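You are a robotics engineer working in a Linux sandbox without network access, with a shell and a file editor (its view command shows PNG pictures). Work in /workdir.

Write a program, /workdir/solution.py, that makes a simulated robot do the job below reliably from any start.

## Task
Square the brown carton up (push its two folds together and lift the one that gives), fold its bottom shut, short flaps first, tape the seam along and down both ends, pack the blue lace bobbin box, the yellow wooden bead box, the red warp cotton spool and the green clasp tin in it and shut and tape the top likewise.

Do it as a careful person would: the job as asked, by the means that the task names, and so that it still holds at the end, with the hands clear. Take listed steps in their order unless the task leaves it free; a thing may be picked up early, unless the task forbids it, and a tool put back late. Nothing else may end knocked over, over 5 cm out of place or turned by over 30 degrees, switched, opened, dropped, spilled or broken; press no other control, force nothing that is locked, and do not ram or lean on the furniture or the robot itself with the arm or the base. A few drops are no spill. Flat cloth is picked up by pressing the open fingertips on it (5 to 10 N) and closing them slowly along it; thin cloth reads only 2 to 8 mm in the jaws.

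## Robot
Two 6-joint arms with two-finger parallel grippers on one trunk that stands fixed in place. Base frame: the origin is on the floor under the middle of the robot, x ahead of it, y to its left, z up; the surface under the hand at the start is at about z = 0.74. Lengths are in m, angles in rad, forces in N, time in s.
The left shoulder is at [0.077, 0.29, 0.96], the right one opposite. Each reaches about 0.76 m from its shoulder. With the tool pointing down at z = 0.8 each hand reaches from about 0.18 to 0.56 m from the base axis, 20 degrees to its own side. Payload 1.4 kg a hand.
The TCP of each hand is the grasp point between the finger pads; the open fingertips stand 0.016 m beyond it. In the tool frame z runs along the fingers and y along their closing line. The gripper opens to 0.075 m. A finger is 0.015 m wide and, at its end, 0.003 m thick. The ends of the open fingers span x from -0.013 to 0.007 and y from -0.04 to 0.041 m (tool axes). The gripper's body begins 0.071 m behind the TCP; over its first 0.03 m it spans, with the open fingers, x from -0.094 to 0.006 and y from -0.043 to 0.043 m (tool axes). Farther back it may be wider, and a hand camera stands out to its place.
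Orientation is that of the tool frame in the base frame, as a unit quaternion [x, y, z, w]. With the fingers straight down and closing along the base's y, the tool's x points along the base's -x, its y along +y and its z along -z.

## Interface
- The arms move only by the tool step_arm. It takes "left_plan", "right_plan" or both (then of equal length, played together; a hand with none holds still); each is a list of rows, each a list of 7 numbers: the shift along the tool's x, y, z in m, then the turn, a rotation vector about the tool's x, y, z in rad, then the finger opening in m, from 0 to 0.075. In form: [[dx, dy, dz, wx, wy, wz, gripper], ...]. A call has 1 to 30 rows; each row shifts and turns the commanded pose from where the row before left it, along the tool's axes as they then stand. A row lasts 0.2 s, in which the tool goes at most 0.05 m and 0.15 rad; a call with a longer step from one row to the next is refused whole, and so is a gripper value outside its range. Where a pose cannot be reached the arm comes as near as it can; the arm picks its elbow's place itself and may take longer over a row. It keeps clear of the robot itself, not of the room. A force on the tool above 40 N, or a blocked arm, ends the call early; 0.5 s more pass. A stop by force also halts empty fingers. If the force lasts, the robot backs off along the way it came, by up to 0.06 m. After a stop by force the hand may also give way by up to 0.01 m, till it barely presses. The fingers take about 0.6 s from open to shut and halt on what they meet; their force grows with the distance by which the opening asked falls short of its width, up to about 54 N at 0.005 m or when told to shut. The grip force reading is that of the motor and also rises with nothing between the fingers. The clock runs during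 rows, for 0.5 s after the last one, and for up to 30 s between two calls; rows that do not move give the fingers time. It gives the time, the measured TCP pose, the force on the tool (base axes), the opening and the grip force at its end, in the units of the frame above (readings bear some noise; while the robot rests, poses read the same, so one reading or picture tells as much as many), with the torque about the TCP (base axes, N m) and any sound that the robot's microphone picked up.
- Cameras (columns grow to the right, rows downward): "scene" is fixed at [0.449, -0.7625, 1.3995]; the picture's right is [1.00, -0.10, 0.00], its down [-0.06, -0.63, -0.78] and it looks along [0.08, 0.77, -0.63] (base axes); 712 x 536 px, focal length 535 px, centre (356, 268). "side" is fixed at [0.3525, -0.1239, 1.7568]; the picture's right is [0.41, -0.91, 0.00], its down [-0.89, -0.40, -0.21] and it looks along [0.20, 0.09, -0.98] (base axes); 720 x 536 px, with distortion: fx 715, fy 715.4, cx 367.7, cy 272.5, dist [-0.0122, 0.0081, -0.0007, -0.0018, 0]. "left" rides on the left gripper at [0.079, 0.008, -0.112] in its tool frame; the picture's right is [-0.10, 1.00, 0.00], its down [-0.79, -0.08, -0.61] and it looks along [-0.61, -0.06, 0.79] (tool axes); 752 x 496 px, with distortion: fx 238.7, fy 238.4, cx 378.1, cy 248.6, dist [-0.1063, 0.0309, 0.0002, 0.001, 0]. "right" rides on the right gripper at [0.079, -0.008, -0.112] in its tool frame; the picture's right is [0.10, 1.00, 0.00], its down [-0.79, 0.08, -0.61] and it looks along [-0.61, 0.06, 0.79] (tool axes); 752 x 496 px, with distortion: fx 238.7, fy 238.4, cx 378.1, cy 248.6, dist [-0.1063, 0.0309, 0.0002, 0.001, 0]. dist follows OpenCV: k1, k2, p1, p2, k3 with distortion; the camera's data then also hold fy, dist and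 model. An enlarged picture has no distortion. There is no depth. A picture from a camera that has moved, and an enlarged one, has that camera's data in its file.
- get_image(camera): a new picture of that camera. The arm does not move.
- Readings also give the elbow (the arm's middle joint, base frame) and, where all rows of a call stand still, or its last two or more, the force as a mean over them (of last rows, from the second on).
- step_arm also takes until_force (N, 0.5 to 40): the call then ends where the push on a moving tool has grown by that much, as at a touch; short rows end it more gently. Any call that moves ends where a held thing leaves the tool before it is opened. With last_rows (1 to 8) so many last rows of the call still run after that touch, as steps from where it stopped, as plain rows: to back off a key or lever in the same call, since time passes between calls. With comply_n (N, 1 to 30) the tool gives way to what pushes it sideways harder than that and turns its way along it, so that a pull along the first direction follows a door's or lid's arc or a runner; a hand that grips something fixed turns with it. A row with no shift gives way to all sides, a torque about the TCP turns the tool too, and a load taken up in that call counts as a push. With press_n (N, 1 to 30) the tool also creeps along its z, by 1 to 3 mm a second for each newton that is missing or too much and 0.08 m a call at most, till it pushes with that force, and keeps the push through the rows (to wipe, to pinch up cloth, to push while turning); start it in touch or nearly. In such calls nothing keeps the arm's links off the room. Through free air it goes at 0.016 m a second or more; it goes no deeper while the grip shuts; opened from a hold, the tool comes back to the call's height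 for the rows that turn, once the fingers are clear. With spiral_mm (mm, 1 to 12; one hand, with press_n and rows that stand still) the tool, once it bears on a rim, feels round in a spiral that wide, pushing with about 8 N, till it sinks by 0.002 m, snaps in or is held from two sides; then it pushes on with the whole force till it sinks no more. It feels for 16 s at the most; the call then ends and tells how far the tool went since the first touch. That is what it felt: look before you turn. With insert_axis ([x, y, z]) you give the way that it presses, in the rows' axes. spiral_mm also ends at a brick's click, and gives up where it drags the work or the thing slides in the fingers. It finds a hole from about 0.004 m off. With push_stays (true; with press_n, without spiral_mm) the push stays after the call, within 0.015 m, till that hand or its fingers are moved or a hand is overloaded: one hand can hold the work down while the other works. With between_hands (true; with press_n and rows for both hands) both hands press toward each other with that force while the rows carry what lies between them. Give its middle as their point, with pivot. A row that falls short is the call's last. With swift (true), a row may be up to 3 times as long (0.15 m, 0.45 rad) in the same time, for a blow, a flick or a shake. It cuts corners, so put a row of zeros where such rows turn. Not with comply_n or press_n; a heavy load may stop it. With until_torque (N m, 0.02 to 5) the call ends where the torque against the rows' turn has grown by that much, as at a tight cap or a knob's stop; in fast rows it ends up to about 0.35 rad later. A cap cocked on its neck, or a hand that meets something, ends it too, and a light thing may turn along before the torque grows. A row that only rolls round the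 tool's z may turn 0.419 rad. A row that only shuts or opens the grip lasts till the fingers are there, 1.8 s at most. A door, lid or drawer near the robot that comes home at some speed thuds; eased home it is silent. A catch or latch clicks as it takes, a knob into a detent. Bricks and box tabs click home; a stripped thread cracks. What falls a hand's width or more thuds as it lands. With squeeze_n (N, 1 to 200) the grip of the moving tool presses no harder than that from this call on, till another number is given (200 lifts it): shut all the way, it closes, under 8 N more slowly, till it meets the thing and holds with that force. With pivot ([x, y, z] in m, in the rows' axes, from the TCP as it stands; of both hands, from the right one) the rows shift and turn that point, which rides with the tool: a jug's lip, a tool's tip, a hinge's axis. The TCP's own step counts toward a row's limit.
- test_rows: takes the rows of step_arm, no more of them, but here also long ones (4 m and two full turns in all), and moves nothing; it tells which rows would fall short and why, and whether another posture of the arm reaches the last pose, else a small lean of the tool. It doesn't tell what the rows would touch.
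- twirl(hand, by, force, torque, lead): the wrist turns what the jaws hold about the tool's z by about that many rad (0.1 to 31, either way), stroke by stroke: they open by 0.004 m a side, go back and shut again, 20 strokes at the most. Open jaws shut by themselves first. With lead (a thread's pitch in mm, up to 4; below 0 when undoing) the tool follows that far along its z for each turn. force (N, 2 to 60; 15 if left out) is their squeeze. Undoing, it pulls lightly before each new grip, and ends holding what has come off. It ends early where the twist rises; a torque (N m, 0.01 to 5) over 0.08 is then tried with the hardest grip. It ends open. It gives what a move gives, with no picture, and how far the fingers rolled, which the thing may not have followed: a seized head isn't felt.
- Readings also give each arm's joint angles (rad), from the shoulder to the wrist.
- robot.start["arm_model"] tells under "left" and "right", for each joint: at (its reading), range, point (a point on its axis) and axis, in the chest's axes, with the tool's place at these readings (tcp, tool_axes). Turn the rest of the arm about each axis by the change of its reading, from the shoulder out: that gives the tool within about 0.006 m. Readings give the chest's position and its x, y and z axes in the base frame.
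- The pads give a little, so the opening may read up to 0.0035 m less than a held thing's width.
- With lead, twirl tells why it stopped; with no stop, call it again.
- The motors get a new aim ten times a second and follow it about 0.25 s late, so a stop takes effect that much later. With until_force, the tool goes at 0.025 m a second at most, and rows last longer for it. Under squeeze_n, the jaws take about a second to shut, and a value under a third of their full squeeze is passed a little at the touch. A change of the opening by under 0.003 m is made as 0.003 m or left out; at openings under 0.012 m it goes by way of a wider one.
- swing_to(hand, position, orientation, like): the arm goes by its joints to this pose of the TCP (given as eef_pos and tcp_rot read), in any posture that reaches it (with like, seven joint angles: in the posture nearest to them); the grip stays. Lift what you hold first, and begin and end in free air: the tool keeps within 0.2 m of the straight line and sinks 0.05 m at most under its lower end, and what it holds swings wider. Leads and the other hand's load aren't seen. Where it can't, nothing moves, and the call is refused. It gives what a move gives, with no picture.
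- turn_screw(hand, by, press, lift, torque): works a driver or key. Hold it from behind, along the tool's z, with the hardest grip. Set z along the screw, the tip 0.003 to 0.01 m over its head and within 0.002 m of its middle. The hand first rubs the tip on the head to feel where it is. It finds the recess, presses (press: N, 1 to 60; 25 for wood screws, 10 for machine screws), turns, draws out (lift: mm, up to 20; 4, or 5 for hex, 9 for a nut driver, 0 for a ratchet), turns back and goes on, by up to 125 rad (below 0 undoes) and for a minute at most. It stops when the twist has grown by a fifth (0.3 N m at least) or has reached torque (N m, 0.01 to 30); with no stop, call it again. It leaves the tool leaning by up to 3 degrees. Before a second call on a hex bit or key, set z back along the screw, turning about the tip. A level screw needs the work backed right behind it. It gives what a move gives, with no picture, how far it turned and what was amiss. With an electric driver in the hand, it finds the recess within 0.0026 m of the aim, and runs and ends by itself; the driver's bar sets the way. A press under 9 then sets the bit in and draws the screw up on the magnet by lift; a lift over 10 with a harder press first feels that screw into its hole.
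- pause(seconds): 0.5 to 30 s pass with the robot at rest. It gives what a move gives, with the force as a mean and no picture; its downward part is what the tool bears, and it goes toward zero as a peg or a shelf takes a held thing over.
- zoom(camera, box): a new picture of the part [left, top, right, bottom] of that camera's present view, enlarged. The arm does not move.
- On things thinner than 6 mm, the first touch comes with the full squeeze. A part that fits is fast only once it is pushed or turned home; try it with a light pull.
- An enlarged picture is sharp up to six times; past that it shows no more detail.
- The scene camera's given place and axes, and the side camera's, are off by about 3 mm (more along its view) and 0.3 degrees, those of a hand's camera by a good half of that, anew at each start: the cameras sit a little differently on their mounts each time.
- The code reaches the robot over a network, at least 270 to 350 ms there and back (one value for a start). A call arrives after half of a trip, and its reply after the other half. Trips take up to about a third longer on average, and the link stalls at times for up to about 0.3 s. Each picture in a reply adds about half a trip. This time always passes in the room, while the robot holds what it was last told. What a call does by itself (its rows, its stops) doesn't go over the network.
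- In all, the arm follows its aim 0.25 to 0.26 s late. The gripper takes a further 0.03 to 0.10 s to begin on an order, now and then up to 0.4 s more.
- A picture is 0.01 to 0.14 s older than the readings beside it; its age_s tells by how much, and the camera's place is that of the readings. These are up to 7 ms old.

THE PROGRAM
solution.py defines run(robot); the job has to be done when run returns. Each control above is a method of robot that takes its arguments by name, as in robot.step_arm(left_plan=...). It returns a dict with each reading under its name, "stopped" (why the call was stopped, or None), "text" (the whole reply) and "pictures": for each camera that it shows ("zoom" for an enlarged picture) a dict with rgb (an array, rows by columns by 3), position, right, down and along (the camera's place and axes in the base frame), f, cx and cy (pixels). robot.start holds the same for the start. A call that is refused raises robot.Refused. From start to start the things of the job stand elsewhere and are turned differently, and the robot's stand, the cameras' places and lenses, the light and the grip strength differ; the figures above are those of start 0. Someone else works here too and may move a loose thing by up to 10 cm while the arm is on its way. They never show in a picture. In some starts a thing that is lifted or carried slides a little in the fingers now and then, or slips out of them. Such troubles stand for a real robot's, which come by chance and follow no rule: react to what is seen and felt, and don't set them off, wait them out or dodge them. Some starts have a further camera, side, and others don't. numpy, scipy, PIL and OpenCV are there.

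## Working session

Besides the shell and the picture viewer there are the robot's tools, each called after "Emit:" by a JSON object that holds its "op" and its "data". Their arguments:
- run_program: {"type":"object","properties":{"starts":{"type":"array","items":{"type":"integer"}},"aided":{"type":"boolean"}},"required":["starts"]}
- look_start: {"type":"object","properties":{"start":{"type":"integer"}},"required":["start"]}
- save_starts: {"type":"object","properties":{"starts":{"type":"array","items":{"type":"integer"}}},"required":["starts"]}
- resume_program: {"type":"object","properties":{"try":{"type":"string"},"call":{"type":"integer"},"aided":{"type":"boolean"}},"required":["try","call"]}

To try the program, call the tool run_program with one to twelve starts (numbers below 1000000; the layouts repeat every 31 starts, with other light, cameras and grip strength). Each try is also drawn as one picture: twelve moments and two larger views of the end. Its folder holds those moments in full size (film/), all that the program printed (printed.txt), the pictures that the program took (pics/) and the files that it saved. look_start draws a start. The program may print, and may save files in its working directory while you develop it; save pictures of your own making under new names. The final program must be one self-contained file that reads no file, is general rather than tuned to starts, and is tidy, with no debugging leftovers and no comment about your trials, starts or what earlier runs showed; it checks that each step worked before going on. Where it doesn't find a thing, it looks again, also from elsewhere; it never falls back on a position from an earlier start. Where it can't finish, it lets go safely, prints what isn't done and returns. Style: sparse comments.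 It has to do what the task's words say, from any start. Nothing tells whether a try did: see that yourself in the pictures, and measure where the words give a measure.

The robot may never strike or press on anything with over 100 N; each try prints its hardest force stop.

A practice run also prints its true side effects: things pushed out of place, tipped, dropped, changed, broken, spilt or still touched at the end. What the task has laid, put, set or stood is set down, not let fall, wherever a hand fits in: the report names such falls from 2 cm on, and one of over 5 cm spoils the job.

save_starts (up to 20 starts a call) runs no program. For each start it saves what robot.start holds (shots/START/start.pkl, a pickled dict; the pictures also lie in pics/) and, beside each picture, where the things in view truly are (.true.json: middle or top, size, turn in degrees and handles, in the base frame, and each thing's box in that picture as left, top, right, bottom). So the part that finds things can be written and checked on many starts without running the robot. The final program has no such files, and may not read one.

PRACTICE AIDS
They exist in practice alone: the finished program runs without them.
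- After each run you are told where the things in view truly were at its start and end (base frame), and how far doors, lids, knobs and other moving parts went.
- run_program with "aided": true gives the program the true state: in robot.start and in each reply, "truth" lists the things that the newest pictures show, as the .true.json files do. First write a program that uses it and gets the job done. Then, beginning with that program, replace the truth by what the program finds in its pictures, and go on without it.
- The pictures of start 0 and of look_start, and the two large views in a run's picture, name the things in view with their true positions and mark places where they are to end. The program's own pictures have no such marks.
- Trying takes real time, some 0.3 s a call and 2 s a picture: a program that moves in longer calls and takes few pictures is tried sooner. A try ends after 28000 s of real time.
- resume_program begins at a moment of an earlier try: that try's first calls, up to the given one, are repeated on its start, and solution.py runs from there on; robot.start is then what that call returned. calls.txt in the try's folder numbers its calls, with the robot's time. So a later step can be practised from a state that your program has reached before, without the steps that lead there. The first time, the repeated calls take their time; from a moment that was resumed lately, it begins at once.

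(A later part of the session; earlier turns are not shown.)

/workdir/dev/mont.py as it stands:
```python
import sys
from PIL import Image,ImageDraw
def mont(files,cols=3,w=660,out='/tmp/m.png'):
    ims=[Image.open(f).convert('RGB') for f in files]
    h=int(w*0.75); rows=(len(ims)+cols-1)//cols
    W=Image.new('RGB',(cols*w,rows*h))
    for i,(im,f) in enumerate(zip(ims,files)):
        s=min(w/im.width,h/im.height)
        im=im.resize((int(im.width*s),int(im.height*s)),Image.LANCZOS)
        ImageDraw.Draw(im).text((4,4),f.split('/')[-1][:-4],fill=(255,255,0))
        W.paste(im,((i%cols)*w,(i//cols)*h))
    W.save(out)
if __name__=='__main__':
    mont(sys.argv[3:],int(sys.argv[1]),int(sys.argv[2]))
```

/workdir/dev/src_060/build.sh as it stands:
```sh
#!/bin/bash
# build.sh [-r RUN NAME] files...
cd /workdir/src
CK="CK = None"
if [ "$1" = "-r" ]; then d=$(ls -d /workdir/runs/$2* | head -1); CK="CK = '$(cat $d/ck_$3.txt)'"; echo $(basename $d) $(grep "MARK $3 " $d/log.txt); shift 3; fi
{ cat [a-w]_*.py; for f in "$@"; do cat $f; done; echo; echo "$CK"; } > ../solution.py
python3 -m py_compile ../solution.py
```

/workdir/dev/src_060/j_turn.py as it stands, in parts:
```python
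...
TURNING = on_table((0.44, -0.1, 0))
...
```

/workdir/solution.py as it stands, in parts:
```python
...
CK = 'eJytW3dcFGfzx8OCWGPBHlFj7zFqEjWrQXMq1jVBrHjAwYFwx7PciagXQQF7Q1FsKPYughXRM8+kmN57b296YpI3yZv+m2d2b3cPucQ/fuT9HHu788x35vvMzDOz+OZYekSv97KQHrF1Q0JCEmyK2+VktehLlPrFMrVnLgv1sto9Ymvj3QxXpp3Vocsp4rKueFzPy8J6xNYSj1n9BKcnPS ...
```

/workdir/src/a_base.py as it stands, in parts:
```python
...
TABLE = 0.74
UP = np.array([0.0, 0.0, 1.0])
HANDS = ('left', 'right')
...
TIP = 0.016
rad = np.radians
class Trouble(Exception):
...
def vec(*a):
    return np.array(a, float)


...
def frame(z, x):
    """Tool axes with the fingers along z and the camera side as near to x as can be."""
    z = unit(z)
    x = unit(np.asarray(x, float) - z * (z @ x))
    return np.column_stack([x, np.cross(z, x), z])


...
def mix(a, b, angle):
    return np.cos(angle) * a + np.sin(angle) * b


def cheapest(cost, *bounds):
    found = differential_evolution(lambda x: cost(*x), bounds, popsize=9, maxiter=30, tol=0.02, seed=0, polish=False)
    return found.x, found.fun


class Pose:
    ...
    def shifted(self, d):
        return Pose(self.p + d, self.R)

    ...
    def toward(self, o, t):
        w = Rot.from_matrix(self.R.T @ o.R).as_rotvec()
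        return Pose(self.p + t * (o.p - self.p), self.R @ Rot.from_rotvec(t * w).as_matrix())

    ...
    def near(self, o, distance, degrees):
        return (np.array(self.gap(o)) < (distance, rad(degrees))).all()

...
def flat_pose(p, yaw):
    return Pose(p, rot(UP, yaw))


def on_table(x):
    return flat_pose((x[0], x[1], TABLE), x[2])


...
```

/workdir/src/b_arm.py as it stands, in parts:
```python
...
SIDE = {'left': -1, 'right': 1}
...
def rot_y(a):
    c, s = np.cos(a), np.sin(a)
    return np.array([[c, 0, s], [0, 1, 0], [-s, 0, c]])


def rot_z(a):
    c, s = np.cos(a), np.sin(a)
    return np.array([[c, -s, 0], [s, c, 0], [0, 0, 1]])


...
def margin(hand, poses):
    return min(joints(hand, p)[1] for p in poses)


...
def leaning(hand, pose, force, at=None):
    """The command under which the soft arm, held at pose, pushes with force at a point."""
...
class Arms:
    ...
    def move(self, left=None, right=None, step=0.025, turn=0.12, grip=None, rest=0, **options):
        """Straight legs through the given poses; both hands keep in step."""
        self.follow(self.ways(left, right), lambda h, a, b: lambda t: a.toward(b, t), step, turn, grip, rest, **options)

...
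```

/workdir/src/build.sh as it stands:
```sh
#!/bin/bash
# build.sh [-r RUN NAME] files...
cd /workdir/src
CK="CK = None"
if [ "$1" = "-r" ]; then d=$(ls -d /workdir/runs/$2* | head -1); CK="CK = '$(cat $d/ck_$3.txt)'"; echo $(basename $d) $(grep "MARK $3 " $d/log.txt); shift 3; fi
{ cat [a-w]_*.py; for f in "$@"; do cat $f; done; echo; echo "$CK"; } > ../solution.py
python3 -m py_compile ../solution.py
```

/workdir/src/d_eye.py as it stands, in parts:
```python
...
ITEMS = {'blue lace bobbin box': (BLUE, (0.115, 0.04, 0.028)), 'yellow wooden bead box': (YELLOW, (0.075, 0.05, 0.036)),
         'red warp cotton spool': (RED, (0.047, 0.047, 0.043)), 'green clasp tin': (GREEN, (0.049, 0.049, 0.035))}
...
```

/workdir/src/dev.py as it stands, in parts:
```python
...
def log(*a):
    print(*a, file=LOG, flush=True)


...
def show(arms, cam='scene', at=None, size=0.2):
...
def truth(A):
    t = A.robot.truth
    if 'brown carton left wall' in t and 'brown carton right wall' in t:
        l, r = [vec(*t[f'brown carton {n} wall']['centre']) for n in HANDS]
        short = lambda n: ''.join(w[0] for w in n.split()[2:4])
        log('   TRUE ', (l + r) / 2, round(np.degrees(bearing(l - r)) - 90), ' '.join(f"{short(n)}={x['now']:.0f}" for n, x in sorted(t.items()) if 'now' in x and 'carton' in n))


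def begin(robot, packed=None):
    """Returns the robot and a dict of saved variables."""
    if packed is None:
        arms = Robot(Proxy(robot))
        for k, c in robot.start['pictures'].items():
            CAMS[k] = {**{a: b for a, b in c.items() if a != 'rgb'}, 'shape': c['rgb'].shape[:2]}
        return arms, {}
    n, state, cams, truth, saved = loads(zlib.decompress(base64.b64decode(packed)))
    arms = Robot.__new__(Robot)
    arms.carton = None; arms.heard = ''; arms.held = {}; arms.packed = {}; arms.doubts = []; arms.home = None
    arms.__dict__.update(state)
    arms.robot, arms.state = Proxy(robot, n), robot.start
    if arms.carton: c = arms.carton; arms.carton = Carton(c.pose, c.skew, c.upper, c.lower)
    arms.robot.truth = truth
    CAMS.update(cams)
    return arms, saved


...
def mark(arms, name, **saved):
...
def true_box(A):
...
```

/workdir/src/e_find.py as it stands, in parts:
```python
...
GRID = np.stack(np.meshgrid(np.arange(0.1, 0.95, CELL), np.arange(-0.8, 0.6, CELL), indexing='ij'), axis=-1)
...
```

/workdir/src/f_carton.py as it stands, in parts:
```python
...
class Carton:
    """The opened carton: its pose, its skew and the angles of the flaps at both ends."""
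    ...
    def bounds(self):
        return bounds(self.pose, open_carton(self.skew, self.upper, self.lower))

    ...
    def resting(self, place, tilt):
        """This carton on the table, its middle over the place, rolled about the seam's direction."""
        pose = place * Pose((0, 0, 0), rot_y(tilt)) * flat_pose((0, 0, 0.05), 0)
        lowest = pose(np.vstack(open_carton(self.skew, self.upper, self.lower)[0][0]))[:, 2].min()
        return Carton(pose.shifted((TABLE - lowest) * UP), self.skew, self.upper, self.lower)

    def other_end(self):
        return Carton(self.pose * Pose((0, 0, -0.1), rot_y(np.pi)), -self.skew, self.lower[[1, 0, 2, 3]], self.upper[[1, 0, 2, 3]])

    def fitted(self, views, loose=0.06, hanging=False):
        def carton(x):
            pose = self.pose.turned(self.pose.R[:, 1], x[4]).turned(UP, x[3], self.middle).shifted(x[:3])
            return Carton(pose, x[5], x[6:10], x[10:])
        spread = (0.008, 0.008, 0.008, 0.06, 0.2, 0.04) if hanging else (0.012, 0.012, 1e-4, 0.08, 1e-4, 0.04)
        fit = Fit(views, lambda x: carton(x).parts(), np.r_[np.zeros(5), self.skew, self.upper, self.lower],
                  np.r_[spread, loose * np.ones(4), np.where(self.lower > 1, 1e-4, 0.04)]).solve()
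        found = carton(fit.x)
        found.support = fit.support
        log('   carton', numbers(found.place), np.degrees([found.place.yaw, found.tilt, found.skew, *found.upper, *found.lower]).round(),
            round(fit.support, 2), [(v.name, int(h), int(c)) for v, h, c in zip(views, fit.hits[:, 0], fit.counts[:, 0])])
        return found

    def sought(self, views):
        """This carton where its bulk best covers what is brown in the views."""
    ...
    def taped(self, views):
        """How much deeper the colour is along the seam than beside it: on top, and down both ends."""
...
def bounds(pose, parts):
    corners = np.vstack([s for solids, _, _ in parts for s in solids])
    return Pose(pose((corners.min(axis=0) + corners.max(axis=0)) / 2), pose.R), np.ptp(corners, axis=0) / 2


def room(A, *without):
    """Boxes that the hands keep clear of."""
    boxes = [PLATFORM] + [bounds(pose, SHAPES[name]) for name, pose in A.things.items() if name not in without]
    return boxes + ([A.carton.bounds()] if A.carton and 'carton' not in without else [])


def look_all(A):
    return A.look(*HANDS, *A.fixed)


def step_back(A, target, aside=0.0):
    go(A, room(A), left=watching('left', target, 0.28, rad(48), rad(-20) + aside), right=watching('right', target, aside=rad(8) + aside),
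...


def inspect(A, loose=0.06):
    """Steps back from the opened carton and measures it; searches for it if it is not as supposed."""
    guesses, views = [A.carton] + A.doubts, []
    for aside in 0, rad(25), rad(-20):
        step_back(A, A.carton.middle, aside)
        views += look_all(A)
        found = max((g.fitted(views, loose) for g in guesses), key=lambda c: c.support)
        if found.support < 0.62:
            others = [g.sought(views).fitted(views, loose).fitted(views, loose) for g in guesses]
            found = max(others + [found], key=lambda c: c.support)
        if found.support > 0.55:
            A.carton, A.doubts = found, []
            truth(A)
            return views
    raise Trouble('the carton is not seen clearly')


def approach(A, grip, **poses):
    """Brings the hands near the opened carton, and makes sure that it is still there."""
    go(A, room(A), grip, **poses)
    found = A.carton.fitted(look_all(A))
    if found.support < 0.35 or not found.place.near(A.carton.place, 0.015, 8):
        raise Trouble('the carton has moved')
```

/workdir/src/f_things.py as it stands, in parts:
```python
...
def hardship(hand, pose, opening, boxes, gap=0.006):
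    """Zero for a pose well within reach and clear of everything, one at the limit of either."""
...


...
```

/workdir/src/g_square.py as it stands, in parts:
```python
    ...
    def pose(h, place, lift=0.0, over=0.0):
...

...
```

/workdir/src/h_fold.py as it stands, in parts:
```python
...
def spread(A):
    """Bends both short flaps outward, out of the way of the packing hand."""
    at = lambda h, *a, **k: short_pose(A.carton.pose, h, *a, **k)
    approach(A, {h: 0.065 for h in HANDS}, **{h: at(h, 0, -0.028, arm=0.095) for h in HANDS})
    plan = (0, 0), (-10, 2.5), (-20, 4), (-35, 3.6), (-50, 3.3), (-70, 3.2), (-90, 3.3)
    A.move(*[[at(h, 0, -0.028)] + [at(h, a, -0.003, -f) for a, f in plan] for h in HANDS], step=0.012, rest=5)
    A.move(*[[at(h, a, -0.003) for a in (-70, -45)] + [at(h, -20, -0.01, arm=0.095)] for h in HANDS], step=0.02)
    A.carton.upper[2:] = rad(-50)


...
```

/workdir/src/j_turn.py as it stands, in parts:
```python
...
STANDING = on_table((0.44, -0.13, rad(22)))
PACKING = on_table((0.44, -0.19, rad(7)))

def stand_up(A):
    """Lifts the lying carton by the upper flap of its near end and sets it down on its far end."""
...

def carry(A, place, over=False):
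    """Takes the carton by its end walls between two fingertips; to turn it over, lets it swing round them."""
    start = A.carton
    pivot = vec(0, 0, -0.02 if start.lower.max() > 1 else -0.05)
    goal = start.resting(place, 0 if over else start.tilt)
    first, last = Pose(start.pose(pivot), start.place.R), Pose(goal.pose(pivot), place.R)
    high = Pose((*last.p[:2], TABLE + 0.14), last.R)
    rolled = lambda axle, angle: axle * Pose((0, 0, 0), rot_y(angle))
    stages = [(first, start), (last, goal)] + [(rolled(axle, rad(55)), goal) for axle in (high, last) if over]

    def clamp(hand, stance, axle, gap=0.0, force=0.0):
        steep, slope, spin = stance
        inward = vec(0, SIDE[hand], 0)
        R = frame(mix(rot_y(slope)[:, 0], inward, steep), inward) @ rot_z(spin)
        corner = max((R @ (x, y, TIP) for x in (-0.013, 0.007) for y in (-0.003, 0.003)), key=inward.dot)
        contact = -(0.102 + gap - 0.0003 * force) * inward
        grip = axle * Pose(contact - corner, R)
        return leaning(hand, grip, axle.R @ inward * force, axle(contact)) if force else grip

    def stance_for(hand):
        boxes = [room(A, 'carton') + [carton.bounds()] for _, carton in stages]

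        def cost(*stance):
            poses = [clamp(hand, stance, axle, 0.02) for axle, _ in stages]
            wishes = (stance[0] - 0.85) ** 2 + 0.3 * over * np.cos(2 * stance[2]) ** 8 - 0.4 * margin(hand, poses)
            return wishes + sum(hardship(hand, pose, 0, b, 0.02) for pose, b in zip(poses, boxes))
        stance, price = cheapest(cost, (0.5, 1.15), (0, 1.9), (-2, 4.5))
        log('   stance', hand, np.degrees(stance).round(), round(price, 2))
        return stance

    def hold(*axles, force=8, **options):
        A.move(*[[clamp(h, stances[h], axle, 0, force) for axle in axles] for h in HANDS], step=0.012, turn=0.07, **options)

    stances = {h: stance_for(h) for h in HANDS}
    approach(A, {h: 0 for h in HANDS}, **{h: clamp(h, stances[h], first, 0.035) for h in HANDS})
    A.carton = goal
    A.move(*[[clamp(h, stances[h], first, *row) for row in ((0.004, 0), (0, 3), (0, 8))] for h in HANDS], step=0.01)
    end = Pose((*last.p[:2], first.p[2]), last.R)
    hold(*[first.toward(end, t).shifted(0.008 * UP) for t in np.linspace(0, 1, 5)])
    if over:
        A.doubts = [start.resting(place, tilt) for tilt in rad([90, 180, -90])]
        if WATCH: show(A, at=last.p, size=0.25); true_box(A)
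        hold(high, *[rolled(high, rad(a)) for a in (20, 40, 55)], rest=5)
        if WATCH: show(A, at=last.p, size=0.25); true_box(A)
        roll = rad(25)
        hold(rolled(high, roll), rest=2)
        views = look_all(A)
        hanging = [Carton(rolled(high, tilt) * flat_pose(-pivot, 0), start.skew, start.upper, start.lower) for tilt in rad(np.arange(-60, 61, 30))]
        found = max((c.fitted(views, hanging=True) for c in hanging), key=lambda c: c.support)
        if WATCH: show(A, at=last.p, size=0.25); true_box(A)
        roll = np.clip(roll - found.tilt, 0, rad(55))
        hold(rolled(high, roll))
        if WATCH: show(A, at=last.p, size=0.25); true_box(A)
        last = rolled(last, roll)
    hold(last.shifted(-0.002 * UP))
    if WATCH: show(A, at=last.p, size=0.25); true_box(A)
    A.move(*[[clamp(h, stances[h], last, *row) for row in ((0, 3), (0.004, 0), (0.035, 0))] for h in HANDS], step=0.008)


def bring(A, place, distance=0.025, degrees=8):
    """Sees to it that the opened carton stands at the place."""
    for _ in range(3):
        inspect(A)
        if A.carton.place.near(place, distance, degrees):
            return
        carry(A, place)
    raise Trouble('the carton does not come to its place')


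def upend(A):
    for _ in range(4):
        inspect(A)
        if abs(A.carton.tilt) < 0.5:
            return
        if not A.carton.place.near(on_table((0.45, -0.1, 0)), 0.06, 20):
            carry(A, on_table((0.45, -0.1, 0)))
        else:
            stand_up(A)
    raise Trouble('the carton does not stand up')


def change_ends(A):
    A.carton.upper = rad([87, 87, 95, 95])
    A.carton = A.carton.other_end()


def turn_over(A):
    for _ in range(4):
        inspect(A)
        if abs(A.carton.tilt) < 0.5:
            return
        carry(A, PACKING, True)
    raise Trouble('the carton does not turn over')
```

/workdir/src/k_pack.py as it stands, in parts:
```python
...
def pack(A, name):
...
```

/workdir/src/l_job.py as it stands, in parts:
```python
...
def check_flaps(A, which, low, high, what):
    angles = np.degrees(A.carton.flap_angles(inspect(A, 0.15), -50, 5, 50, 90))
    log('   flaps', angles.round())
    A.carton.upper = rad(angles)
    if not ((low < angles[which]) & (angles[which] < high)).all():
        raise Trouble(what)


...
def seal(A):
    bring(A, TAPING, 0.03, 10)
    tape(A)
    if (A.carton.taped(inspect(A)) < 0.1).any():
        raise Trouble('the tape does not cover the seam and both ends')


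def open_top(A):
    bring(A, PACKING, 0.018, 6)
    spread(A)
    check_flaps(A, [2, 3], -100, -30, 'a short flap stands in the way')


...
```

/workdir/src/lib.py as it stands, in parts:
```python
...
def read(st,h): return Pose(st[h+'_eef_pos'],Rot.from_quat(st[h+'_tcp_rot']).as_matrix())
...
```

View /tmp/m.png

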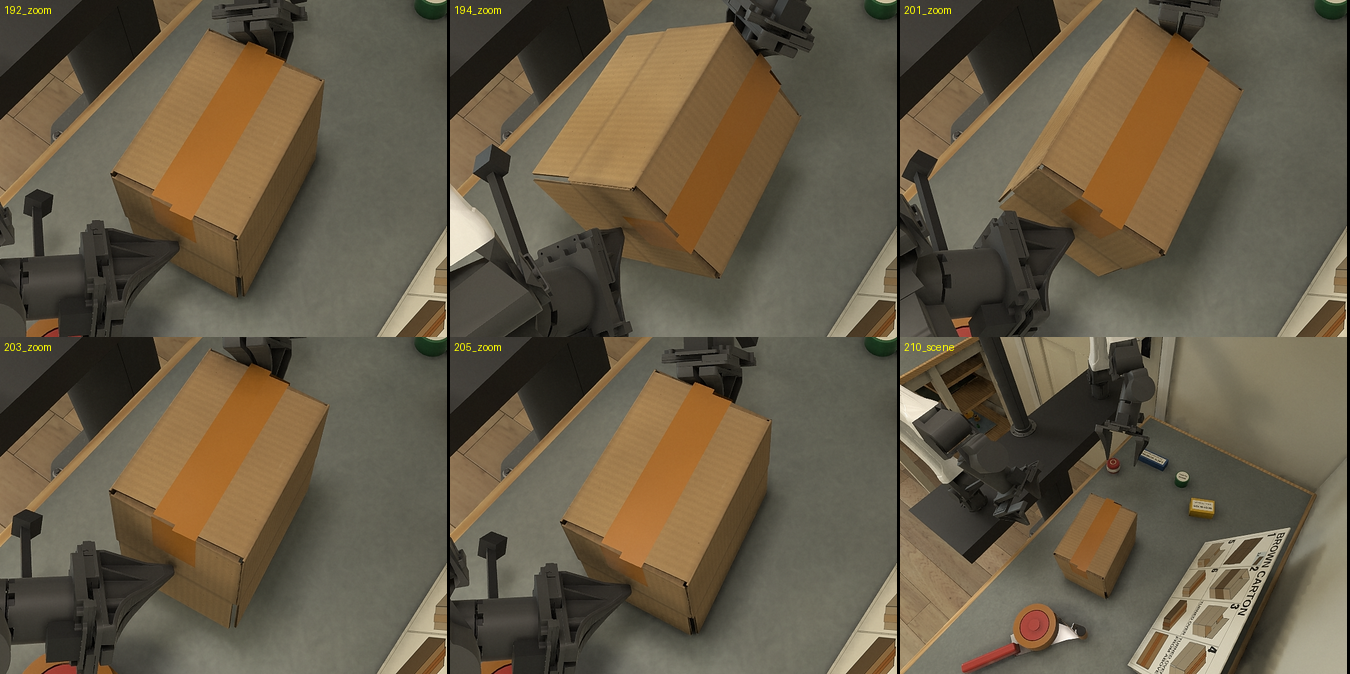

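```bash
cd /workdir/src; python3 - <<'EOF'
s=open('j_turn.py').read()
a=s.index("def carry("); b=s.index("def bring(")
s=s[:a]+'''def carry(A, place, over=False):
    """Takes the carton by its end walls between two fingertips. To turn it over, they roll a quarter turn; its weight may swing it on."""
    start = A.carton
    pivot = vec(0, 0, -0.02 if start.lower.max() > 1 else -0.05)
    goal = start.resting(place, 0 if over else start.tilt)
    first, last = Pose(start.pose(pivot), start.place.R), Pose(goal.pose(pivot), place.R)
    high = Pose((*last.p[:2], TABLE + 0.14), last.R)
    rolled = lambda axle, angle: axle * Pose((0, 0, 0), rot_y(angle))
    stages = [(first, start), (last, goal)] + [(rolled(axle, np.pi / 2), goal) for axle in (high, last) if over]

    def clamp(hand, stance, axle, gap=0.0, force=0.0):
        steep, slope, spin = stance
        inward = vec(0, SIDE[hand], 0)
        R = frame(mix(rot_y(slope)[:, 0], inward, steep), inward) @ rot_z(spin)
        corner = max((R @ (x, y, TIP) for x in (-0.013, 0.007) for y in (-0.003, 0.003)), key=inward.dot)
        contact = -(0.102 + gap - 0.0003 * force) * inward
        grip = axle * Pose(contact - corner, R)
        return leaning(hand, grip, axle.R @ inward * force, axle(contact)) if force else grip

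    def stance_for(hand):
        boxes = [room(A, 'carton') + [carton.bounds()] for _, carton in stages]

        def cost(*stance):
            poses = [clamp(hand, stance, axle, 0.02) for axle, _ in stages]
            wishes = (stance[0] - 0.85) ** 2 + 0.3 * over * np.cos(stance[2]) ** 2 - 0.4 * margin(hand, poses)
            return wishes + sum(hardship(hand, pose, 0, b, 0.02) for pose, b in zip(poses, boxes))
        stance, price = cheapest(cost, (0.5, 1.15), (-0.2, 1.9), (-2, 4.5))
        log('   stance', hand, np.degrees(stance).round(), round(price, 2))
        return stance

    def hold(*axles, **options):
        A.move(*[[clamp(h, stances[h], axle, 0, 9) for axle in axles] for h in HANDS], step=0.012, turn=0.07, **options)

    stances = {h: stance_for(h) for h in HANDS}
    approach(A, {h: 0 for h in HANDS}, **{h: clamp(h, stances[h], first, 0.035) for h in HANDS})
    A.carton = goal
    A.move(*[[clamp(h, stances[h], first, *row) for row in ((0.004, 0), (0, 3), (0, 9))] for h in HANDS], step=0.01)
    end = Pose((*last.p[:2], first.p[2]), last.R)
    hold(*[first.toward(end, t).shifted(0.008 * UP) for t in np.linspace(0, 1, 5)])
    if over:
        A.doubts = [start.resting(place, tilt) for tilt in rad([90, 180, -90])]
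        hold(*[rolled(high, angle) for angle in np.linspace(0, np.pi / 2, 6)], rest=8)
        views = look_all(A)
        hanging = [Carton(rolled(high, tilt) * flat_pose(-pivot, 0), start.skew, start.upper, start.lower) for tilt in rad(np.arange(-90, 61, 30))]
        tilt = max((c.fitted(views, hanging=True) for c in hanging), key=lambda c: c.support).tilt
        if WATCH: show(A, at=last.p, size=0.25); true_box(A)
        A.carton = start.resting(place, 0 if tilt > -0.8 else -np.pi / 2)
        roll = np.clip(np.pi / 2 + A.carton.tilt - tilt, 0, rad(98))
        last = rolled(Pose((*high.p[:2], A.carton.pose(pivot)[2]), high.R), roll)
        hold(rolled(high, roll))
        if WATCH: show(A, at=last.p, size=0.25); true_box(A)
    hold(last.shifted(-0.002 * UP))
    if WATCH: show(A, at=last.p, size=0.25); true_box(A)
    A.move(*[[clamp(h, stances[h], last, *row) for row in ((0, 3), (0.004, 0), (0.035, 0))] for h in HANDS], step=0.008)


'''+s[b:]
open('j_turn.py','w').write(s)
EOF
for P in "0.44, -0.1, 0" "0.44, -0.19, rad(7)" "0.44, -0.1, rad(20)" "0.42, -0.06, rad(20)" "0.44, -0.14, rad(30)"; do
cat > x_t.py <<EOF
WATCH = True
def run(robot):
    A, S = begin(robot, CK)
    change_ends(A)
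    inspect(A)
    carry(A, on_table(($P)), True)
    inspect(A)
    mark(A, 'over')
EOF
echo "== $P"; ./build.sh -r 058_start24 taped dev.py x_t.py >/dev/null && python3 fake.py 24 | grep -v '^#'; done
```

```text
== 0.44, -0.1, 0
   stance left [57. 24. 87.] 0.08
   stance right [ 39.  15. -31.] 0.35
   !!route left 2 -0.015 [0.006 0.263]
== 0.44, -0.19, rad(7)
   stance left [57. 26. 90.] 0.06
   stance right [ 29.   8. -16.] 2.31
   !!route left 2 -0.014 [0.006 0.267]
== 0.44, -0.1, rad(20)
   stance left [41. 44. 72.] 0.02
   stance right [ 29.   4. -14.] 5.21
   !!route left 2 -0.001 [0.006 0.218]
== 0.42, -0.06, rad(20)
   stance left [45. 52. 80.] 0.04
   stance right [31.  9.  2.] 2.43
   !!route left 2 -0.001 [0.007 0.23 ]
== 0.44, -0.14, rad(30)
   stance left [ 50.  56. 240.] 0.03
   stance right [ 29.   0. -18.] 13.88
   !!route left 2 -0.008 [0.026 0.224]
   !!route right 2 0.004 [0.003 0.224]
   !!MARGIN right 1.4 call 145 row 5 [-15.  64. 107. -79.   3.  72.]
   !!MARGIN right 1.4 call 146 row 7 [-15.  60. 119. -87.   9.  73.]
```

```bash
cd /workdir/src; for P in "0.44, -0.1, 0" "0.44, -0.19, rad(7)" "0.44, -0.19, 0" "0.45, -0.15, rad(3)" "0.46, -0.1, rad(-8)"; do
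cat > x_t.py <<EOF
WATCH = True
def run(robot):
    A, S = begin(robot, CK)
    change_ends(A)
    P = on_table(($P))
    A.carton = A.carton.resting(P, A.carton.tilt)
    inspect(A)
    carry(A, P, True)
    inspect(A)
    mark(A, 'over')
EOF
echo "== $P"; ./build.sh -r 058_start24 taped dev.py x_t.py >/dev/null && python3 fake.py 24 | grep -v '^#'; done
```

```text
== 0.44, -0.1, 0
   stance left [57. 25. 78.] 0.06
   stance right [ 53.   9. -63.] 0.09
   !!route left 2 -0.004 [0.031 0.259]
== 0.44, -0.19, rad(7)
   stance left [54. 32. 77.] -0.01
   stance right [ 29.   8. -17.] 2.41
   !!route right 2 0.004 [0.006 0.257]
== 0.44, -0.19, 0
   stance left [59. 23. 77.] 0.07
   stance right [ 37.   9. -25.] 0.86
   !!route left 2 -0.005 [0.031 0.267]
== 0.45, -0.15, rad(3)
   stance left [58. 29. 76.] 0.04
   stance right [ 38.   9. -25.] 1.04
   !!route left 2 -0.004 [0.031 0.267]
== 0.46, -0.1, rad(-8)
   stance left [56.  7. 58.] 0.19
   stance right [ 54.  16. -81.] 0.02
   !!route left 2 -0.003 [0.021 0.257]
```

```bash
cd /workdir/src; python3 - <<'EOF'
s=open('j_turn.py').read()
s=s.replace("PACKING = on_table","TURNING = on_table((0.44, -0.1, rad(-3)))\nPACKING = on_table")
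a=s.index("def upend(")
s=s[:a]+'''def upend(A):
    for _ in range(4):
        inspect(A)
        if abs(A.carton.tilt) < 0.5:
            return
        if A.carton.place.near(TURNING, 0.07, 20):
            stand_up(A)
        else:
            carry(A, TURNING)
    raise Trouble('the carton does not stand up')


def change_ends(A):
    A.carton.upper = rad([87, 87, 95, 95])
    A.carton = A.carton.other_end()


def turn_over(A):
    for _ in range(8):
        inspect(A)
        if abs(A.carton.tilt) < 0.5:
            return
        carry(A, TURNING, A.carton.place.near(TURNING, 0.05, 8))
    raise Trouble('the carton does not turn over')
'''
open('j_turn.py','w').write(s)
s=open('f_carton.py').read()
a=s.index("def inspect("); b=s.index("def approach(")
s=s[:a]+'''def inspect(A, loose=0.06):
    """Steps back from the opened carton and measures it; searches for it if it is not as supposed."""
    def merit(carton):
        return carton.support + 0.15 * (carton.lower.max() > 1 and (carton.other_end().taped(views) > 0.17).any())

    guesses, views = [A.carton] + A.doubts, []
    for aside in 0, rad(25), rad(-20):
        step_back(A, A.carton.middle, aside)
        views += look_all(A)
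        found = max((g.fitted(views, loose) for g in guesses), key=merit)
        if found.support < 0.62:
            found = max([g.sought(views).fitted(views, loose).fitted(views, loose) for g in guesses] + [found], key=merit)
        if found.support > 0.55:
            A.carton, A.doubts = found, []
            truth(A)
            return views
    raise Trouble('the carton is not seen clearly')


'''+s[b:]
open('f_carton.py','w').write(s)
EOF
cat > x_t.py <<EOF
WATCH = True
def run(robot):
    A, S = begin(robot, CK)
    turn_over(A)
    mark(A, 'over')
    open_top(A)
    mark(A, 'spread')
    show(A, at=A.carton.middle, size=0.25)
EOF
./build.sh -r 065_start24 over dev.py x_t.py && python3 fake.py 24
```

```text
065_start24 == MARK over call 174Traceback (most recent call last):
  File "/workdir/src/fake.py", line 62, in <module>
    ns['run'](R())
    ~~~~~~~~~^^^^^
  File "<string>", line 1956, in run
  File "<string>", line 1578, in turn_over
solution.Trouble: the carton does not turn over
```

```bash
cd /workdir/src; sed -i "s/^Carton.fitted=.*/Carton.fitted=lambda self,*a,**k:setattr(self,'support',1-0.01*abs(self.tilt)*len(k)) or self/" fake.py; python3 fake.py 24
```

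```text
   stance left [ 40.  67. 156.] -0.36
   stance right [ 38.  61. -14.] -0.25
   stance left [56. 19. 78.] 0.02
   stance right [ 50.  14. -76.] -0.01
   !!route left 2 -0.004 [0.03  0.255]
   stance left [ 39.  66. 144.] -0.36
   stance right [40. 65. -1.] -0.26
#206 t82 r [292 -256 986] e[-0 0 -0|-0 -0 -0] F[0 -1 -0] o75.0 
```

Emit:
{"op": "resume_program", "data": {"try": "065_start24", "call": 174, "aided": true}}

```text
start 24: the program ran to its end; ended at 476 s after 79 calls; force stops 0; side effects: none; picture: runs/066_start24/film.png
truly, at the start (base frame, m): brown carton middle [0.395, -0.1, 0.741], turned -90.0 degrees; blue lace bobbin box middle [0.352, 0.221, 0.754], turned -176.0 degrees; brown carton inside top [0.35, -0.1, 0.813], turned -90.0 degrees; yellow wooden bead box middle [0.601, 0.135, 0.758], turned -154.0 degrees; red warp cotton spool middle [0.259, 0.109, 0.761], turned -59.0 degrees; green clasp tin middle [0.489, 0.201, 0.757], turned -168.0 degrees; brown carton left bottom flap middle [0.313, -0.07, 0.747], turned to 0.0 degrees (shut 90.0, open 0.0); brown carton front bottom flap middle [0.31, -0.1, 0.741], turned to 0.0 degrees (shut 90.0, open 0.0); brown carton left wall middle [0.395, -0.07, 0.747], turned to 2.0 degrees (shut 90.0, open 0.0); brown carton back bottom flap middle [0.309, -0.24, 0.75], turned to 0.0 degrees (shut 90.0, open 0.0); brown carton back wall middle [0.395, -0.24, 0.75], turned to 178.0 degrees (shut 90.0, open 0.0); brown carton left top flap middle [0.477, -0.07, 0.747], turned to 0.0 degrees (shut 90.0, open 0.0); brown carton front top flap middle [0.48, -0.1, 0.741], turned to 0.0 degrees (shut 90.0, open 0.0); brown carton back top flap middle [0.48, -0.24,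 0.75], turned to 0.0 degrees (shut 90.0, open 0.0); red tape gun middle [0.414, -0.486, 0.769], turned 10.0 degrees; door lever middle [0.089, 0.522, 1.021], turned to -0.0 degrees (shut 0.0, open 40.0)
truly, at the end (base frame, m): brown carton middle [0.512, -0.177, 0.791], turned -83.0 degrees; blue lace bobbin box middle [0.352, 0.221, 0.754], turned -176.0 degrees; brown carton inside top [0.441, -0.186, 0.747], turned -83.0 degrees; yellow wooden bead box middle [0.601, 0.135, 0.758], turned -154.0 degrees; red warp cotton spool middle [0.259, 0.109, 0.761], turned -59.0 degrees; green clasp tin middle [0.489, 0.201, 0.757], turned -168.0 degrees; brown carton left top flap middle [0.426, -0.067, 0.867], turned to -36.0 degrees (shut 90.0, open 0.0); brown carton back top flap middle [0.372, -0.2, 0.877], turned to 1.3 degrees (shut 90.0, open 0.0); brown carton left wall middle [0.43, -0.088, 0.791], turned to 87.3 degrees (shut 90.0, open 0.0); brown carton right top flap middle [0.458, -0.314, 0.864], turned to -43.9 degrees (shut 90.0, open 0.0); brown carton back wall middle [0.371, -0.2, 0.791], turned to 92.7 degrees (shut 90.0, open 0.0); brown carton front top flap middle [0.513, -0.177, 0.877], turned to -1.0 degrees (shut 90.0, open 0.0); brown carton right wall middle [0.453, -0.29, 0.791], turned to 87.3 degrees (shut 90.0, open 0.0); brown carton left bottom flap middle [0.435, -0.123, 0.746], turned to 91.2 degrees (shut 90.0, open 0.0); brown carton back bottom flap middle [0.406, -0.196, 0.742], turned to 90.0 degrees (shut 90.0, open 0.0); brown carton right bottom flap middle [0.448, -0.255, 0.746], turned to 92.1 degrees (shut 90.0, open 0.0)
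truly, parts that move: brown carton left bottom flap turns from 90 (shut) to 0 (open) degrees: 0 at the start, 0 to 94.4 on the way, 91.2 at the end; brown carton front bottom flap turns from 90 (shut) to 0 (open) degrees: 0 at the start, 0 to 90.3 on the way, 90.2 at the end; brown carton left wall turns from 90 (shut) to 0 (open) degrees: 2 at the start, 2 to 87.3 on the way, 87.3 at the end; brown carton back bottom flap turns from 90 (shut) to 0 (open) degrees: 0 at the start, 0 to 90.4 on the way, 90 at the end; brown carton back wall turns from 90 (shut) to 0 (open) degrees: 178 at the start, 92.7 to 178 on the way, 92.7 at the end; brown carton left top flap turns from 90 (shut) to 0 (open) degrees: 0 at the start, -70.8 to 7.8 on the way, -36 at the end; brown carton front top flap turns from 90 (shut) to 0 (open) degrees: 0 at the start, -1.5 to 1.7 on the way, -1 at the end; brown carton back top flap turns from 90 (shut) to 0 (open) degrees: 0 at the start, 0 to 1.9 on the way, 1.3 at the end
```

```bash
cd /workdir; d=$(ls -d runs/* | tail -1); echo $d; cut -c1-150 $d/log.txt | grep -v "^#"; python3 dev/mont.py 4 380 $(ls $d/pics/*zoom.png) $(ls $d/pics/*scene.png | tail -1)
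```

```text
runs/066_start24
   carton [ 0.4355 -0.1862  0.1975] [  11. -180.    3.   -1.   -2.   -2.   -1.   87.   87.   95.   95.] 0.76 [('left', 117, 149), ('right', 93, 171), 
   strip [0. 0. 1.] left 0.37 12 [0.37 0.55 0.51 0.37] 0.13
   strip [0. 0. 1.] right 0.53 12 [0.37 0.75 0.73 0.38] 0.36
   strip [0. 0. 1.] scene 0.88 12 [0.37 0.7  0.69 0.39] 0.29
   strip [0. 0. 1.] side 0.9 9 [0.37 0.71 0.72 0.39] 0.33
   strip [0. 1. 0.] left 0.83 8 [0.45 0.78 0.8  0.45] 0.33
   strip [ 0. -1.  0.] scene 0.26 8 [0.37 0.58 0.58 0.35] 0.21
   TRUE  [ 0.4345 -0.1895  0.86  ] 11 bb=90 bt=0 bw=93 fb=90 ft=1 lb=94 lt=0 lw=87 rb=95 rt=-0 rw=87
   stance left [ 40.  64. 140.] -0.33
   stance right [ 39.  63. 238.] -0.23
   carton [ 0.4341 -0.1868  0.1966] [  11. -180.    3.    0.   -2.   -2.   -1.   87.   87.   95.   95.] 0.7 [('left', 104, 154), ('right', 89, 191), (
   PIC188 bb=90 bw=93 fb=90 ft=-2 lb=94 lt=0 lw=87 rb=95 rt=-0 rw=87 carton[0.37, -0.099, 0.862] -93.0 90
   BOX [ 0.441  -0.1065  0.8615] roll 0 left [ 0.447 -0.005  0.863] right [ 0.435 -0.208  0.86 ]
   !!route right 2 -0.004 [0.065 0.221]
   carton [ 0.441 -0.102 -0.05 ] [  -3. -180.    3.   -4.   -1.   -2.   -1.   87.   87.   95.   95.] 0.73 [('left', 105, 158), ('right', 98, 166), ('s
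   strip [0. 0. 1.] left 0.38 12 [0.35 0.55 0.49 0.35] 0.14
   strip [0. 0. 1.] right 0.53 12 [0.36 0.74 0.72 0.37] 0.36
   strip [0. 0. 1.] scene 0.85 12 [0.36 0.77 0.74 0.38] 0.36
   strip [0. 0. 1.] side 0.91 10 [0.37 0.72 0.74 0.38] 0.36
   strip [0. 1. 0.] left 0.7 8 [0.42 0.8  0.78 0.44] 0.36
   strip [ 0. -1.  0.] right 0.27 8 [0.37 0.63 0.6  0.37] 0.25
   strip [ 0. -1.  0.] scene 0.28 8 [0.38 0.61 0.65 0.36] 0.24
   TRUE  [ 0.44   -0.1055  0.86  ] -3 bb=90 bt=0 bw=93 fb=90 ft=-1 lb=94 lt=0 lw=87 rb=95 rt=-0 rw=87
   stance left [56. 19. 78.] 0.02
   stance right [ 50.  13. -77.] 0.01
   !!route left 2 -0.004 [0.029 0.255]
   carton [ 0.439  -0.1024 -0.0474] [ -3. 180.   2.  -3.  -1.  -2.  -1.  87.  87.  95.  95.] 0.66 [('left', 116, 202), ('right', 97, 203), ('scene', 1
   carton [ 0.4725 -0.1022 -0.0407] [ -2. -78.   5.  -5.   3.  -1.   4.  87.  87.  95.  95.] 0.32 [('left', 38, 196), ('right', 34, 223), ('scene', 46
   carton [ 0.4681 -0.1024 -0.0383] [ -2. -72.   5.  -0.   2.  -1.   2.  87.  87.  95.  95.] 0.34 [('left', 54, 212), ('right', 37, 230), ('scene', 53
   carton [ 0.4236 -0.0931 -0.0523] [ -3. -18.   6.  -4.  -6.   2.  -1.  87.  87.  95.  95.] 0.18 [('left', 20, 182), ('right', 15, 189), ('scene', 33
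   carton [ 0.4289 -0.0982 -0.0617] [-4. 16.  2. -3.  4. -3.  3. 87. 87. 95. 95.] 0.43 [('left', 105, 260), ('right', 60, 250), ('scene', 82, 145), ('
   carton [ 0.4306 -0.0993 -0.0863] [-5. 19.  2. -0. -0. -4.  2. 87. 87. 95. 95.] 0.53 [('left', 124, 241), ('right', 100, 236), ('scene', 83, 120), (
   carton [ 0.4248 -0.0991 -0.0457] [-3. 33.  1. -5.  3. -5.  3. 87. 87. 95. 95.] 0.29 [('left', 29, 231), ('right', 33, 246), ('scene', 58, 152), ('s
   PIC208 bb=90 bt=1 bw=93 ft=-1 lb=91 lt=0 lw=87 rb=92 rt=-0 rw=87 carton[0.499, -0.106, 0.817] -95.0 72
   BOX [ 0.431  -0.102   0.8395] roll -18 left [ 0.439 -0.001  0.833] right [ 0.423 -0.203  0.846]
   PIC210 bb=90 bt=1 bw=93 ft=-1 lb=91 lt=0 lw=87 rb=92 rt=-0 rw=87 carton[0.507, -0.105, 0.827] -95.0 82
   BOX [ 0.4365 -0.1025  0.8375] roll -8 left [ 0.445 -0.001  0.835] right [ 0.428 -0.204  0.84 ]
   PIC212 bt=1 bw=93 fb=90 ft=-1 lb=91 lt=0 lw=87 rb=92 rt=-0 rw=87 carton[0.516, -0.105, 0.791] -95.0 90
   BOX [ 0.444  -0.1025  0.791 ] roll 0 left [ 0.452 -0.001  0.791] right [ 0.436 -0.204  0.791]
   carton [ 0.4432 -0.0999 -0.0881] [-5.  0.  3. -4.  1. -1. -1. 87. 87. 95. 95.] 0.79 [('left', 154, 181), ('right', 133, 195), ('scene', 150, 171), 
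   strip [0. 1. 0.] left 0.59 8 [0.43 0.78 0.79 0.44] 0.35
   strip [ 0. -1.  0.] right 0.26 8 [0.37 0.58 0.58 0.39] 0.2
   strip [ 0. -1.  0.] scene 0.24 8 [0.36 0.58 0.64 0.38] 0.22
   carton [ 0.4193 -0.0977 -0.0888] [-5. 90. -1. -3.  8. -1.  8. 87. 87. 95. 95.] 0.49 [('left', 51, 146), ('right', 68, 145), ('scene', 97, 171), ('s
   strip [0. 0. 1.] left 0.25 12 [0.32 0.32 0.28 0.31] 0.05
   strip [0. 0. 1.] right 0.43 12 [0.39 0.35 0.32 0.3 ] 0.02
   strip [0. 0. 1.] side 0.33 10 [0.37 0.33 0.31 0.27] 0.05
   strip [0. 1. 0.] left 0.69 8 [0.44 0.44 0.43 0.42] 0.01
   strip [ 0. -1.  0.] right 0.32 8 [0.38 0.39 0.39 0.38] 0.0
   strip [ 0. -1.  0.] scene 0.24 8 [0.38 0.39 0.4  0.38] 0.0
   carton [ 0.4472 -0.099  -0.0851] [  -5. -180.   -2.   -4.    0.   -1.   -2.   87.   87.   95.   95.] 0.66 [('left', 81, 144), ('right', 76, 141), (
   strip [0. 0. 1.] left 0.22 8 [0.43 0.42 0.38 0.24] 0.09
   strip [0. 0. 1.] right 0.36 7 [0.38 0.33 0.28 0.26] 0.03
   strip [0. 0. 1.] scene 0.85 12 [0.42 0.47 0.37 0.35] 0.07
   strip [0. 0. 1.] side 0.9 11 [0.3  0.43 0.4  0.32] 0.09
   strip [0. 1. 0.] left 0.74 8 [0.44 0.44 0.44 0.43] -0.0
   strip [ 0. -1.  0.] right 0.35 8 [0.39 0.38 0.37 0.36] 0.01
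   strip [ 0. -1.  0.] scene 0.27 8 [0.4  0.36 0.36 0.38] -0.02
   carton [ 0.4756 -0.1003 -0.0077] [ -0. -90.   0.  -0.  -1.  -2.   4.  87.  87.  95.  95.] 0.33 [('left', 64, 175), ('right', 55, 200), ('scene', 54
   strip [0. 0. 1.] scene 0.2 12 [0.39 0.38 0.32 0.11] 0.2
   strip [0. 1. 0.] left 0.65 8 [0.44 0.42 0.43 0.44] -0.02
   strip [ 0. -1.  0.] right 0.21 8 [0.32 0.3  0.32 0.33] -0.02
   strip [ 0. -1.  0.] scene 0.28 8 [0.35 0.35 0.37 0.32] 0.01
   TRUE  [ 0.443  -0.1025  0.791 ] -5 bb=90 bt=1 bw=93 fb=90 ft=-1 lb=91 lt=0 lw=87 rb=92 rt=-0 rw=87
== MARK over call 219
   carton [ 0.4433 -0.0998 -0.0882] [-5.  0.  3. -4.  2. -1. -1. 87. 87. 95. 95.] 0.79 [('left', 151, 181), ('right', 132, 193), ('scene', 151, 171), 
   strip [0. 1. 0.] left 0.6 8 [0.43 0.76 0.77 0.43] 0.33
   strip [ 0. -1.  0.] right 0.27 8 [0.37 0.58 0.57 0.39] 0.19
   strip [ 0. -1.  0.] scene 0.24 8 [0.36 0.59 0.63 0.38] 0.23
   TRUE  [ 0.443  -0.1025  0.791 ] -5 bb=90 bt=1 bw=93 fb=90 ft=-1 lb=91 lt=0 lw=87 rb=92 rt=-0 rw=87
   stance left [ 38.  63. 146.] -0.37
   stance right [ 39.  67. 228.] -0.24
   !!route right 2 -0.004 [0.032 0.261]
   carton [ 0.4435 -0.0995 -0.0818] [-5.  0.  2. -3.  2. -0. -0. 87. 87. 95. 95.] 0.79 [('left', 115, 125), ('right', 89, 144), ('scene', 121, 140), (
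   PIC233 bb=90 bt=1 bw=93 ft=-1 lb=91 lt=7 lw=87 rb=92 rt=5 rw=87 carton[0.513, -0.181, 0.791] -82.0 90
   BOX [ 0.443 -0.194  0.791] roll 0 left [ 0.429 -0.093  0.791] right [ 0.457 -0.295  0.791]
   !!route right 2 -0.005 [0.065 0.207]
   carton [ 0.4435 -0.1901  0.1361] [ 8. -0.  3. -4.  2.  1.  1. 87. 87. 95. 95.] 0.8 [('left', 131, 154), ('right', 110, 171), ('scene', 148, 169), (
   strip [0. 1. 0.] left 0.73 8 [0.46 0.77 0.75 0.46] 0.3
   strip [ 0. -1.  0.] scene 0.21 8 [0.37 0.61 0.63 0.38] 0.25
   TRUE  [ 0.4425 -0.1935  0.791 ] 8 bb=90 bt=1 bw=93 fb=90 ft=-1 lb=91 lt=1 lw=87 rb=92 rt=1 rw=87
   carton [ 0.4438 -0.1906  0.139 ] [ 8.  0.  2. -4.  1.  1.  0. 87. 87. 95. 95.] 0.67 [('left', 114, 160), ('right', 63, 150), ('scene', 90, 109), ('
   carton [ 0.4425 -0.1856  0.1239] [  7.   0.   2.  -3.   1. -37. -44.  87.  87.  95.  95.] 0.72 [('left', 132, 170), ('right', 120, 195), ('scene', 
   strip [0. 1. 0.] left 0.72 8 [0.45 0.8  0.77 0.45] 0.33
   strip [ 0. -1.  0.] scene 0.21 8 [0.32 0.32 0.32 0.31] 0.02
   TRUE  [ 0.4415 -0.189   0.791 ] 6 bb=90 bt=1 bw=93 fb=90 ft=-1 lb=91 lt=-36 lw=87 rb=92 rt=-44 rw=87
   flap 0 [-39.   2. -38. -42.] -84
   flap 0 [ 50.   1. -38. -42.] -68
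   flap 0 [ 90.   1. -38. -42.] -72
   flap 1 [ -3. -41. -38. -42.] -48
   flap 1 [ -3.  51. -38. -42.] -42
   flap 1 [ -3.  90. -38. -42.] -45
   flap 2 [ -3.   1.   3. -42.] -61
   flap 2 [ -3.   1.  50. -42.] -61
   flap 2 [ -3.   1.  90. -42.] -60
   flap 3 [ -3.   1. -37.  10.] -50
   flap 3 [ -3.   1. -37.  50.] -46
   flap 3 [ -3.   1. -37.  90.] -43
   flaps [ -3.   1. -38. -42.]
== MARK spread call 252
   PIC253 bb=90 bt=1 bw=93 ft=-1 lb=91 lt=-36 lw=87 rb=92 rt=-44 rw=87 carton[0.512, -0.177, 0.791] -83.0 90
```

View /tmp/m.png

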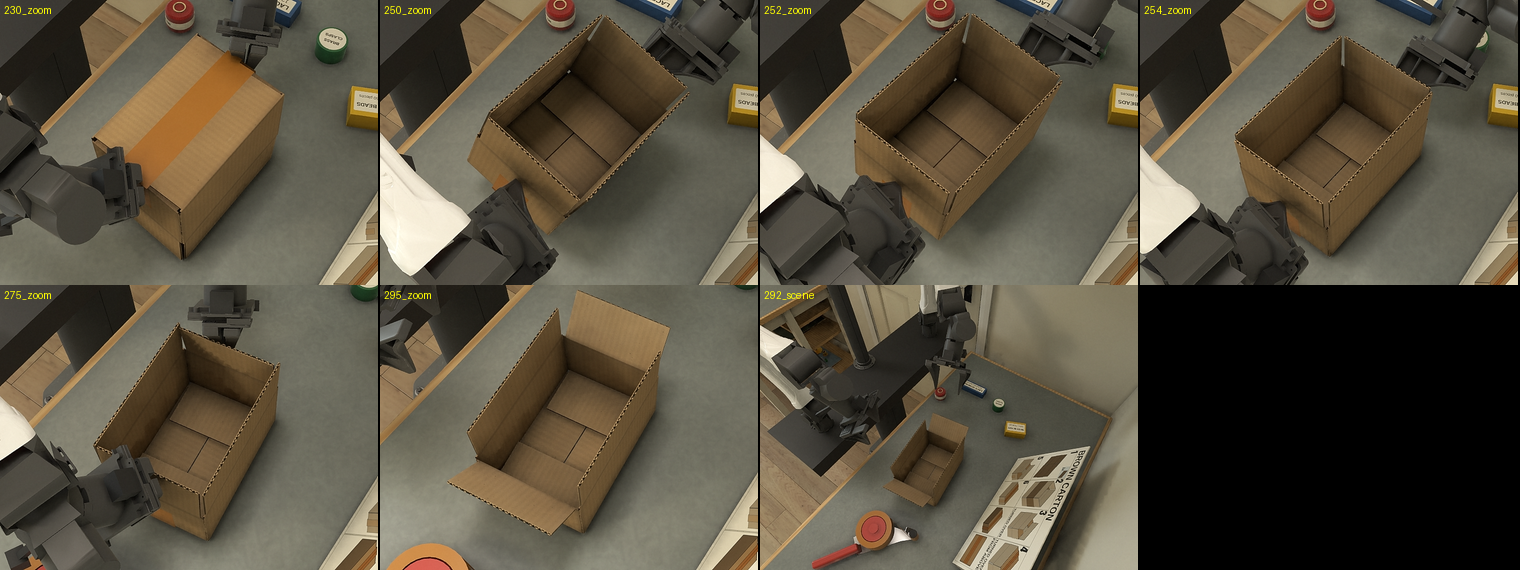

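```bash
cd /workdir/src; python3 - <<'EOF'
import re
s=open('f_carton.py').read()
s=re.sub(r"\n *log\('   strip'.*","",s)
s=re.sub(r"\n *log\('   flap', k.*","",s)
s=s.replace(", [(v.name, int(h), int(c)) for v, h, c in zip(views, fit.hits[:, 0], fit.counts[:, 0])])",")")
open('f_carton.py','w').write(s)
s=open('j_turn.py').read()
s=re.sub(r"\n *if WATCH: show.*true_box\(A\)","",s)
s=s.replace("np.arange(-90, 61, 30)","np.arange(-90, 71, 20)")
s=s.replace("key=lambda c: c.support).tilt\n","key=lambda c: c.support).tilt\n        true_box(A)\n")
open('j_turn.py','w').write(s)
s=open('h_fold.py').read()
s=s.replace("A.carton.upper[2:] = rad(-50)","A.carton.upper[2:] = rad(-40)")
open('h_fold.py','w').write(s)
s=open('l_job.py').read()
s=s.replace("-100, -30,","-100, -24,").replace("inspect(A, 0.15), -50,","inspect(A, 0.15), -40,")
s=s.replace("""    if (A.carton.taped(inspect(A)) < 0.1).any():""","""    views = inspect(A)
    log('   taped', A.carton.taped(views))
    if (A.carton.taped(views) < 0.1).any():""")
open('l_job.py','w').write(s)
EOF
cat > x_t.py <<EOF
def run(robot):
    A, S = begin(robot, CK)
    if A.table is None: A.table = np.ones(GRID.shape[:2]) * ((GRID[..., 0] > 0.26) & (GRID[..., 0] < 0.62))
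    for k, name in enumerate(ITEMS):
        if name in A.packed: continue
        pack(A, name)
        show(A, at=A.carton.middle, size=0.2)
        mark(A, f'p{k}')
EOF
python3 - <<'EOF'
s=open('/workdir/src/dev.py').read()
s=s.replace("arms.home = None\n","arms.home = None; arms.table = None\n")
open('/workdir/src/dev.py','w').write(s)
EOF
./build.sh -r 066_start24 spread dev.py x_t.py && python3 fake.py 24
```

```text
066_start24 == MARK spread call 252
   plan left blue lace bobbin box [-0.  0. -0. -0.] [0.0676 0.015 ] 0.02
   plan right blue lace bobbin box [45.  1.  6. -0.] [0.057  0.0102] 0.67
   plan left blue lace bobbin box [-0.  0. -0. -0.] [0.0676 0.015 ] 0.02
   pack blue lace bobbin box [12.  9.  1.] [ 0.0136 -0.0791] 0.16
   pack blue lace bobbin box [12.  9.  1.] [ 0.0136 -0.0791] 0.16
   plan left yellow wooden bead box [26. -2.  0. -0.] [0.0749 0.0184] 0.15
   plan right yellow wooden bead box [56.  6.  4. -1.] [0.068  0.0081] 1.23
   plan left yellow wooden bead box [26. -2.  0. -0.] [0.0749 0.0184] 0.15
   pack yellow wooden bead box [18. -5. -1.] [0.0191 0.0191] 0.55
   pack yellow wooden bead box [18. -5. -1.] [0.0191 0.0191] 0.55
   plan left red warp cotton spool [  -0.    0.    0. -151.] [0.0707 0.018 ] 0.0
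   plan right red warp cotton spool [ -0.   0.   0. -31.] [0.0695 0.0181] 0.0
   plan left red warp cotton spool [  -0.    0.    0. -151.] [0.0707 0.018 ] 0.0
   pack red warp cotton spool [ 7. -5.  0.] [ 0.0168 -0.009 ] 0.22
   pack red warp cotton spool [ 7. -5.  0.] [ 0.0168 -0.009 ] 0.22
   plan left green clasp tin [ -0.   0.   0. -13.] [0.0654 0.018 ] 0.0
   plan right green clasp tin [ 47.   0.   0. -27.] [0.0749 0.0175] 0.48
   plan left green clasp tin [ -0.   0.   0. -13.] [0.0654 0.018 ] 0.0
   pack green clasp tin [-12.   3.  -1.] [ 0.0191 -0.0305] 1.18
   pack green clasp tin [-12.   3.  -1.] [ 0.0191 -0.0305] 1.18
#364 t190 r [439 -248 967] e[0 0 0|0 -0 -0] F[0 -1 -0] o52.5 ['']
```

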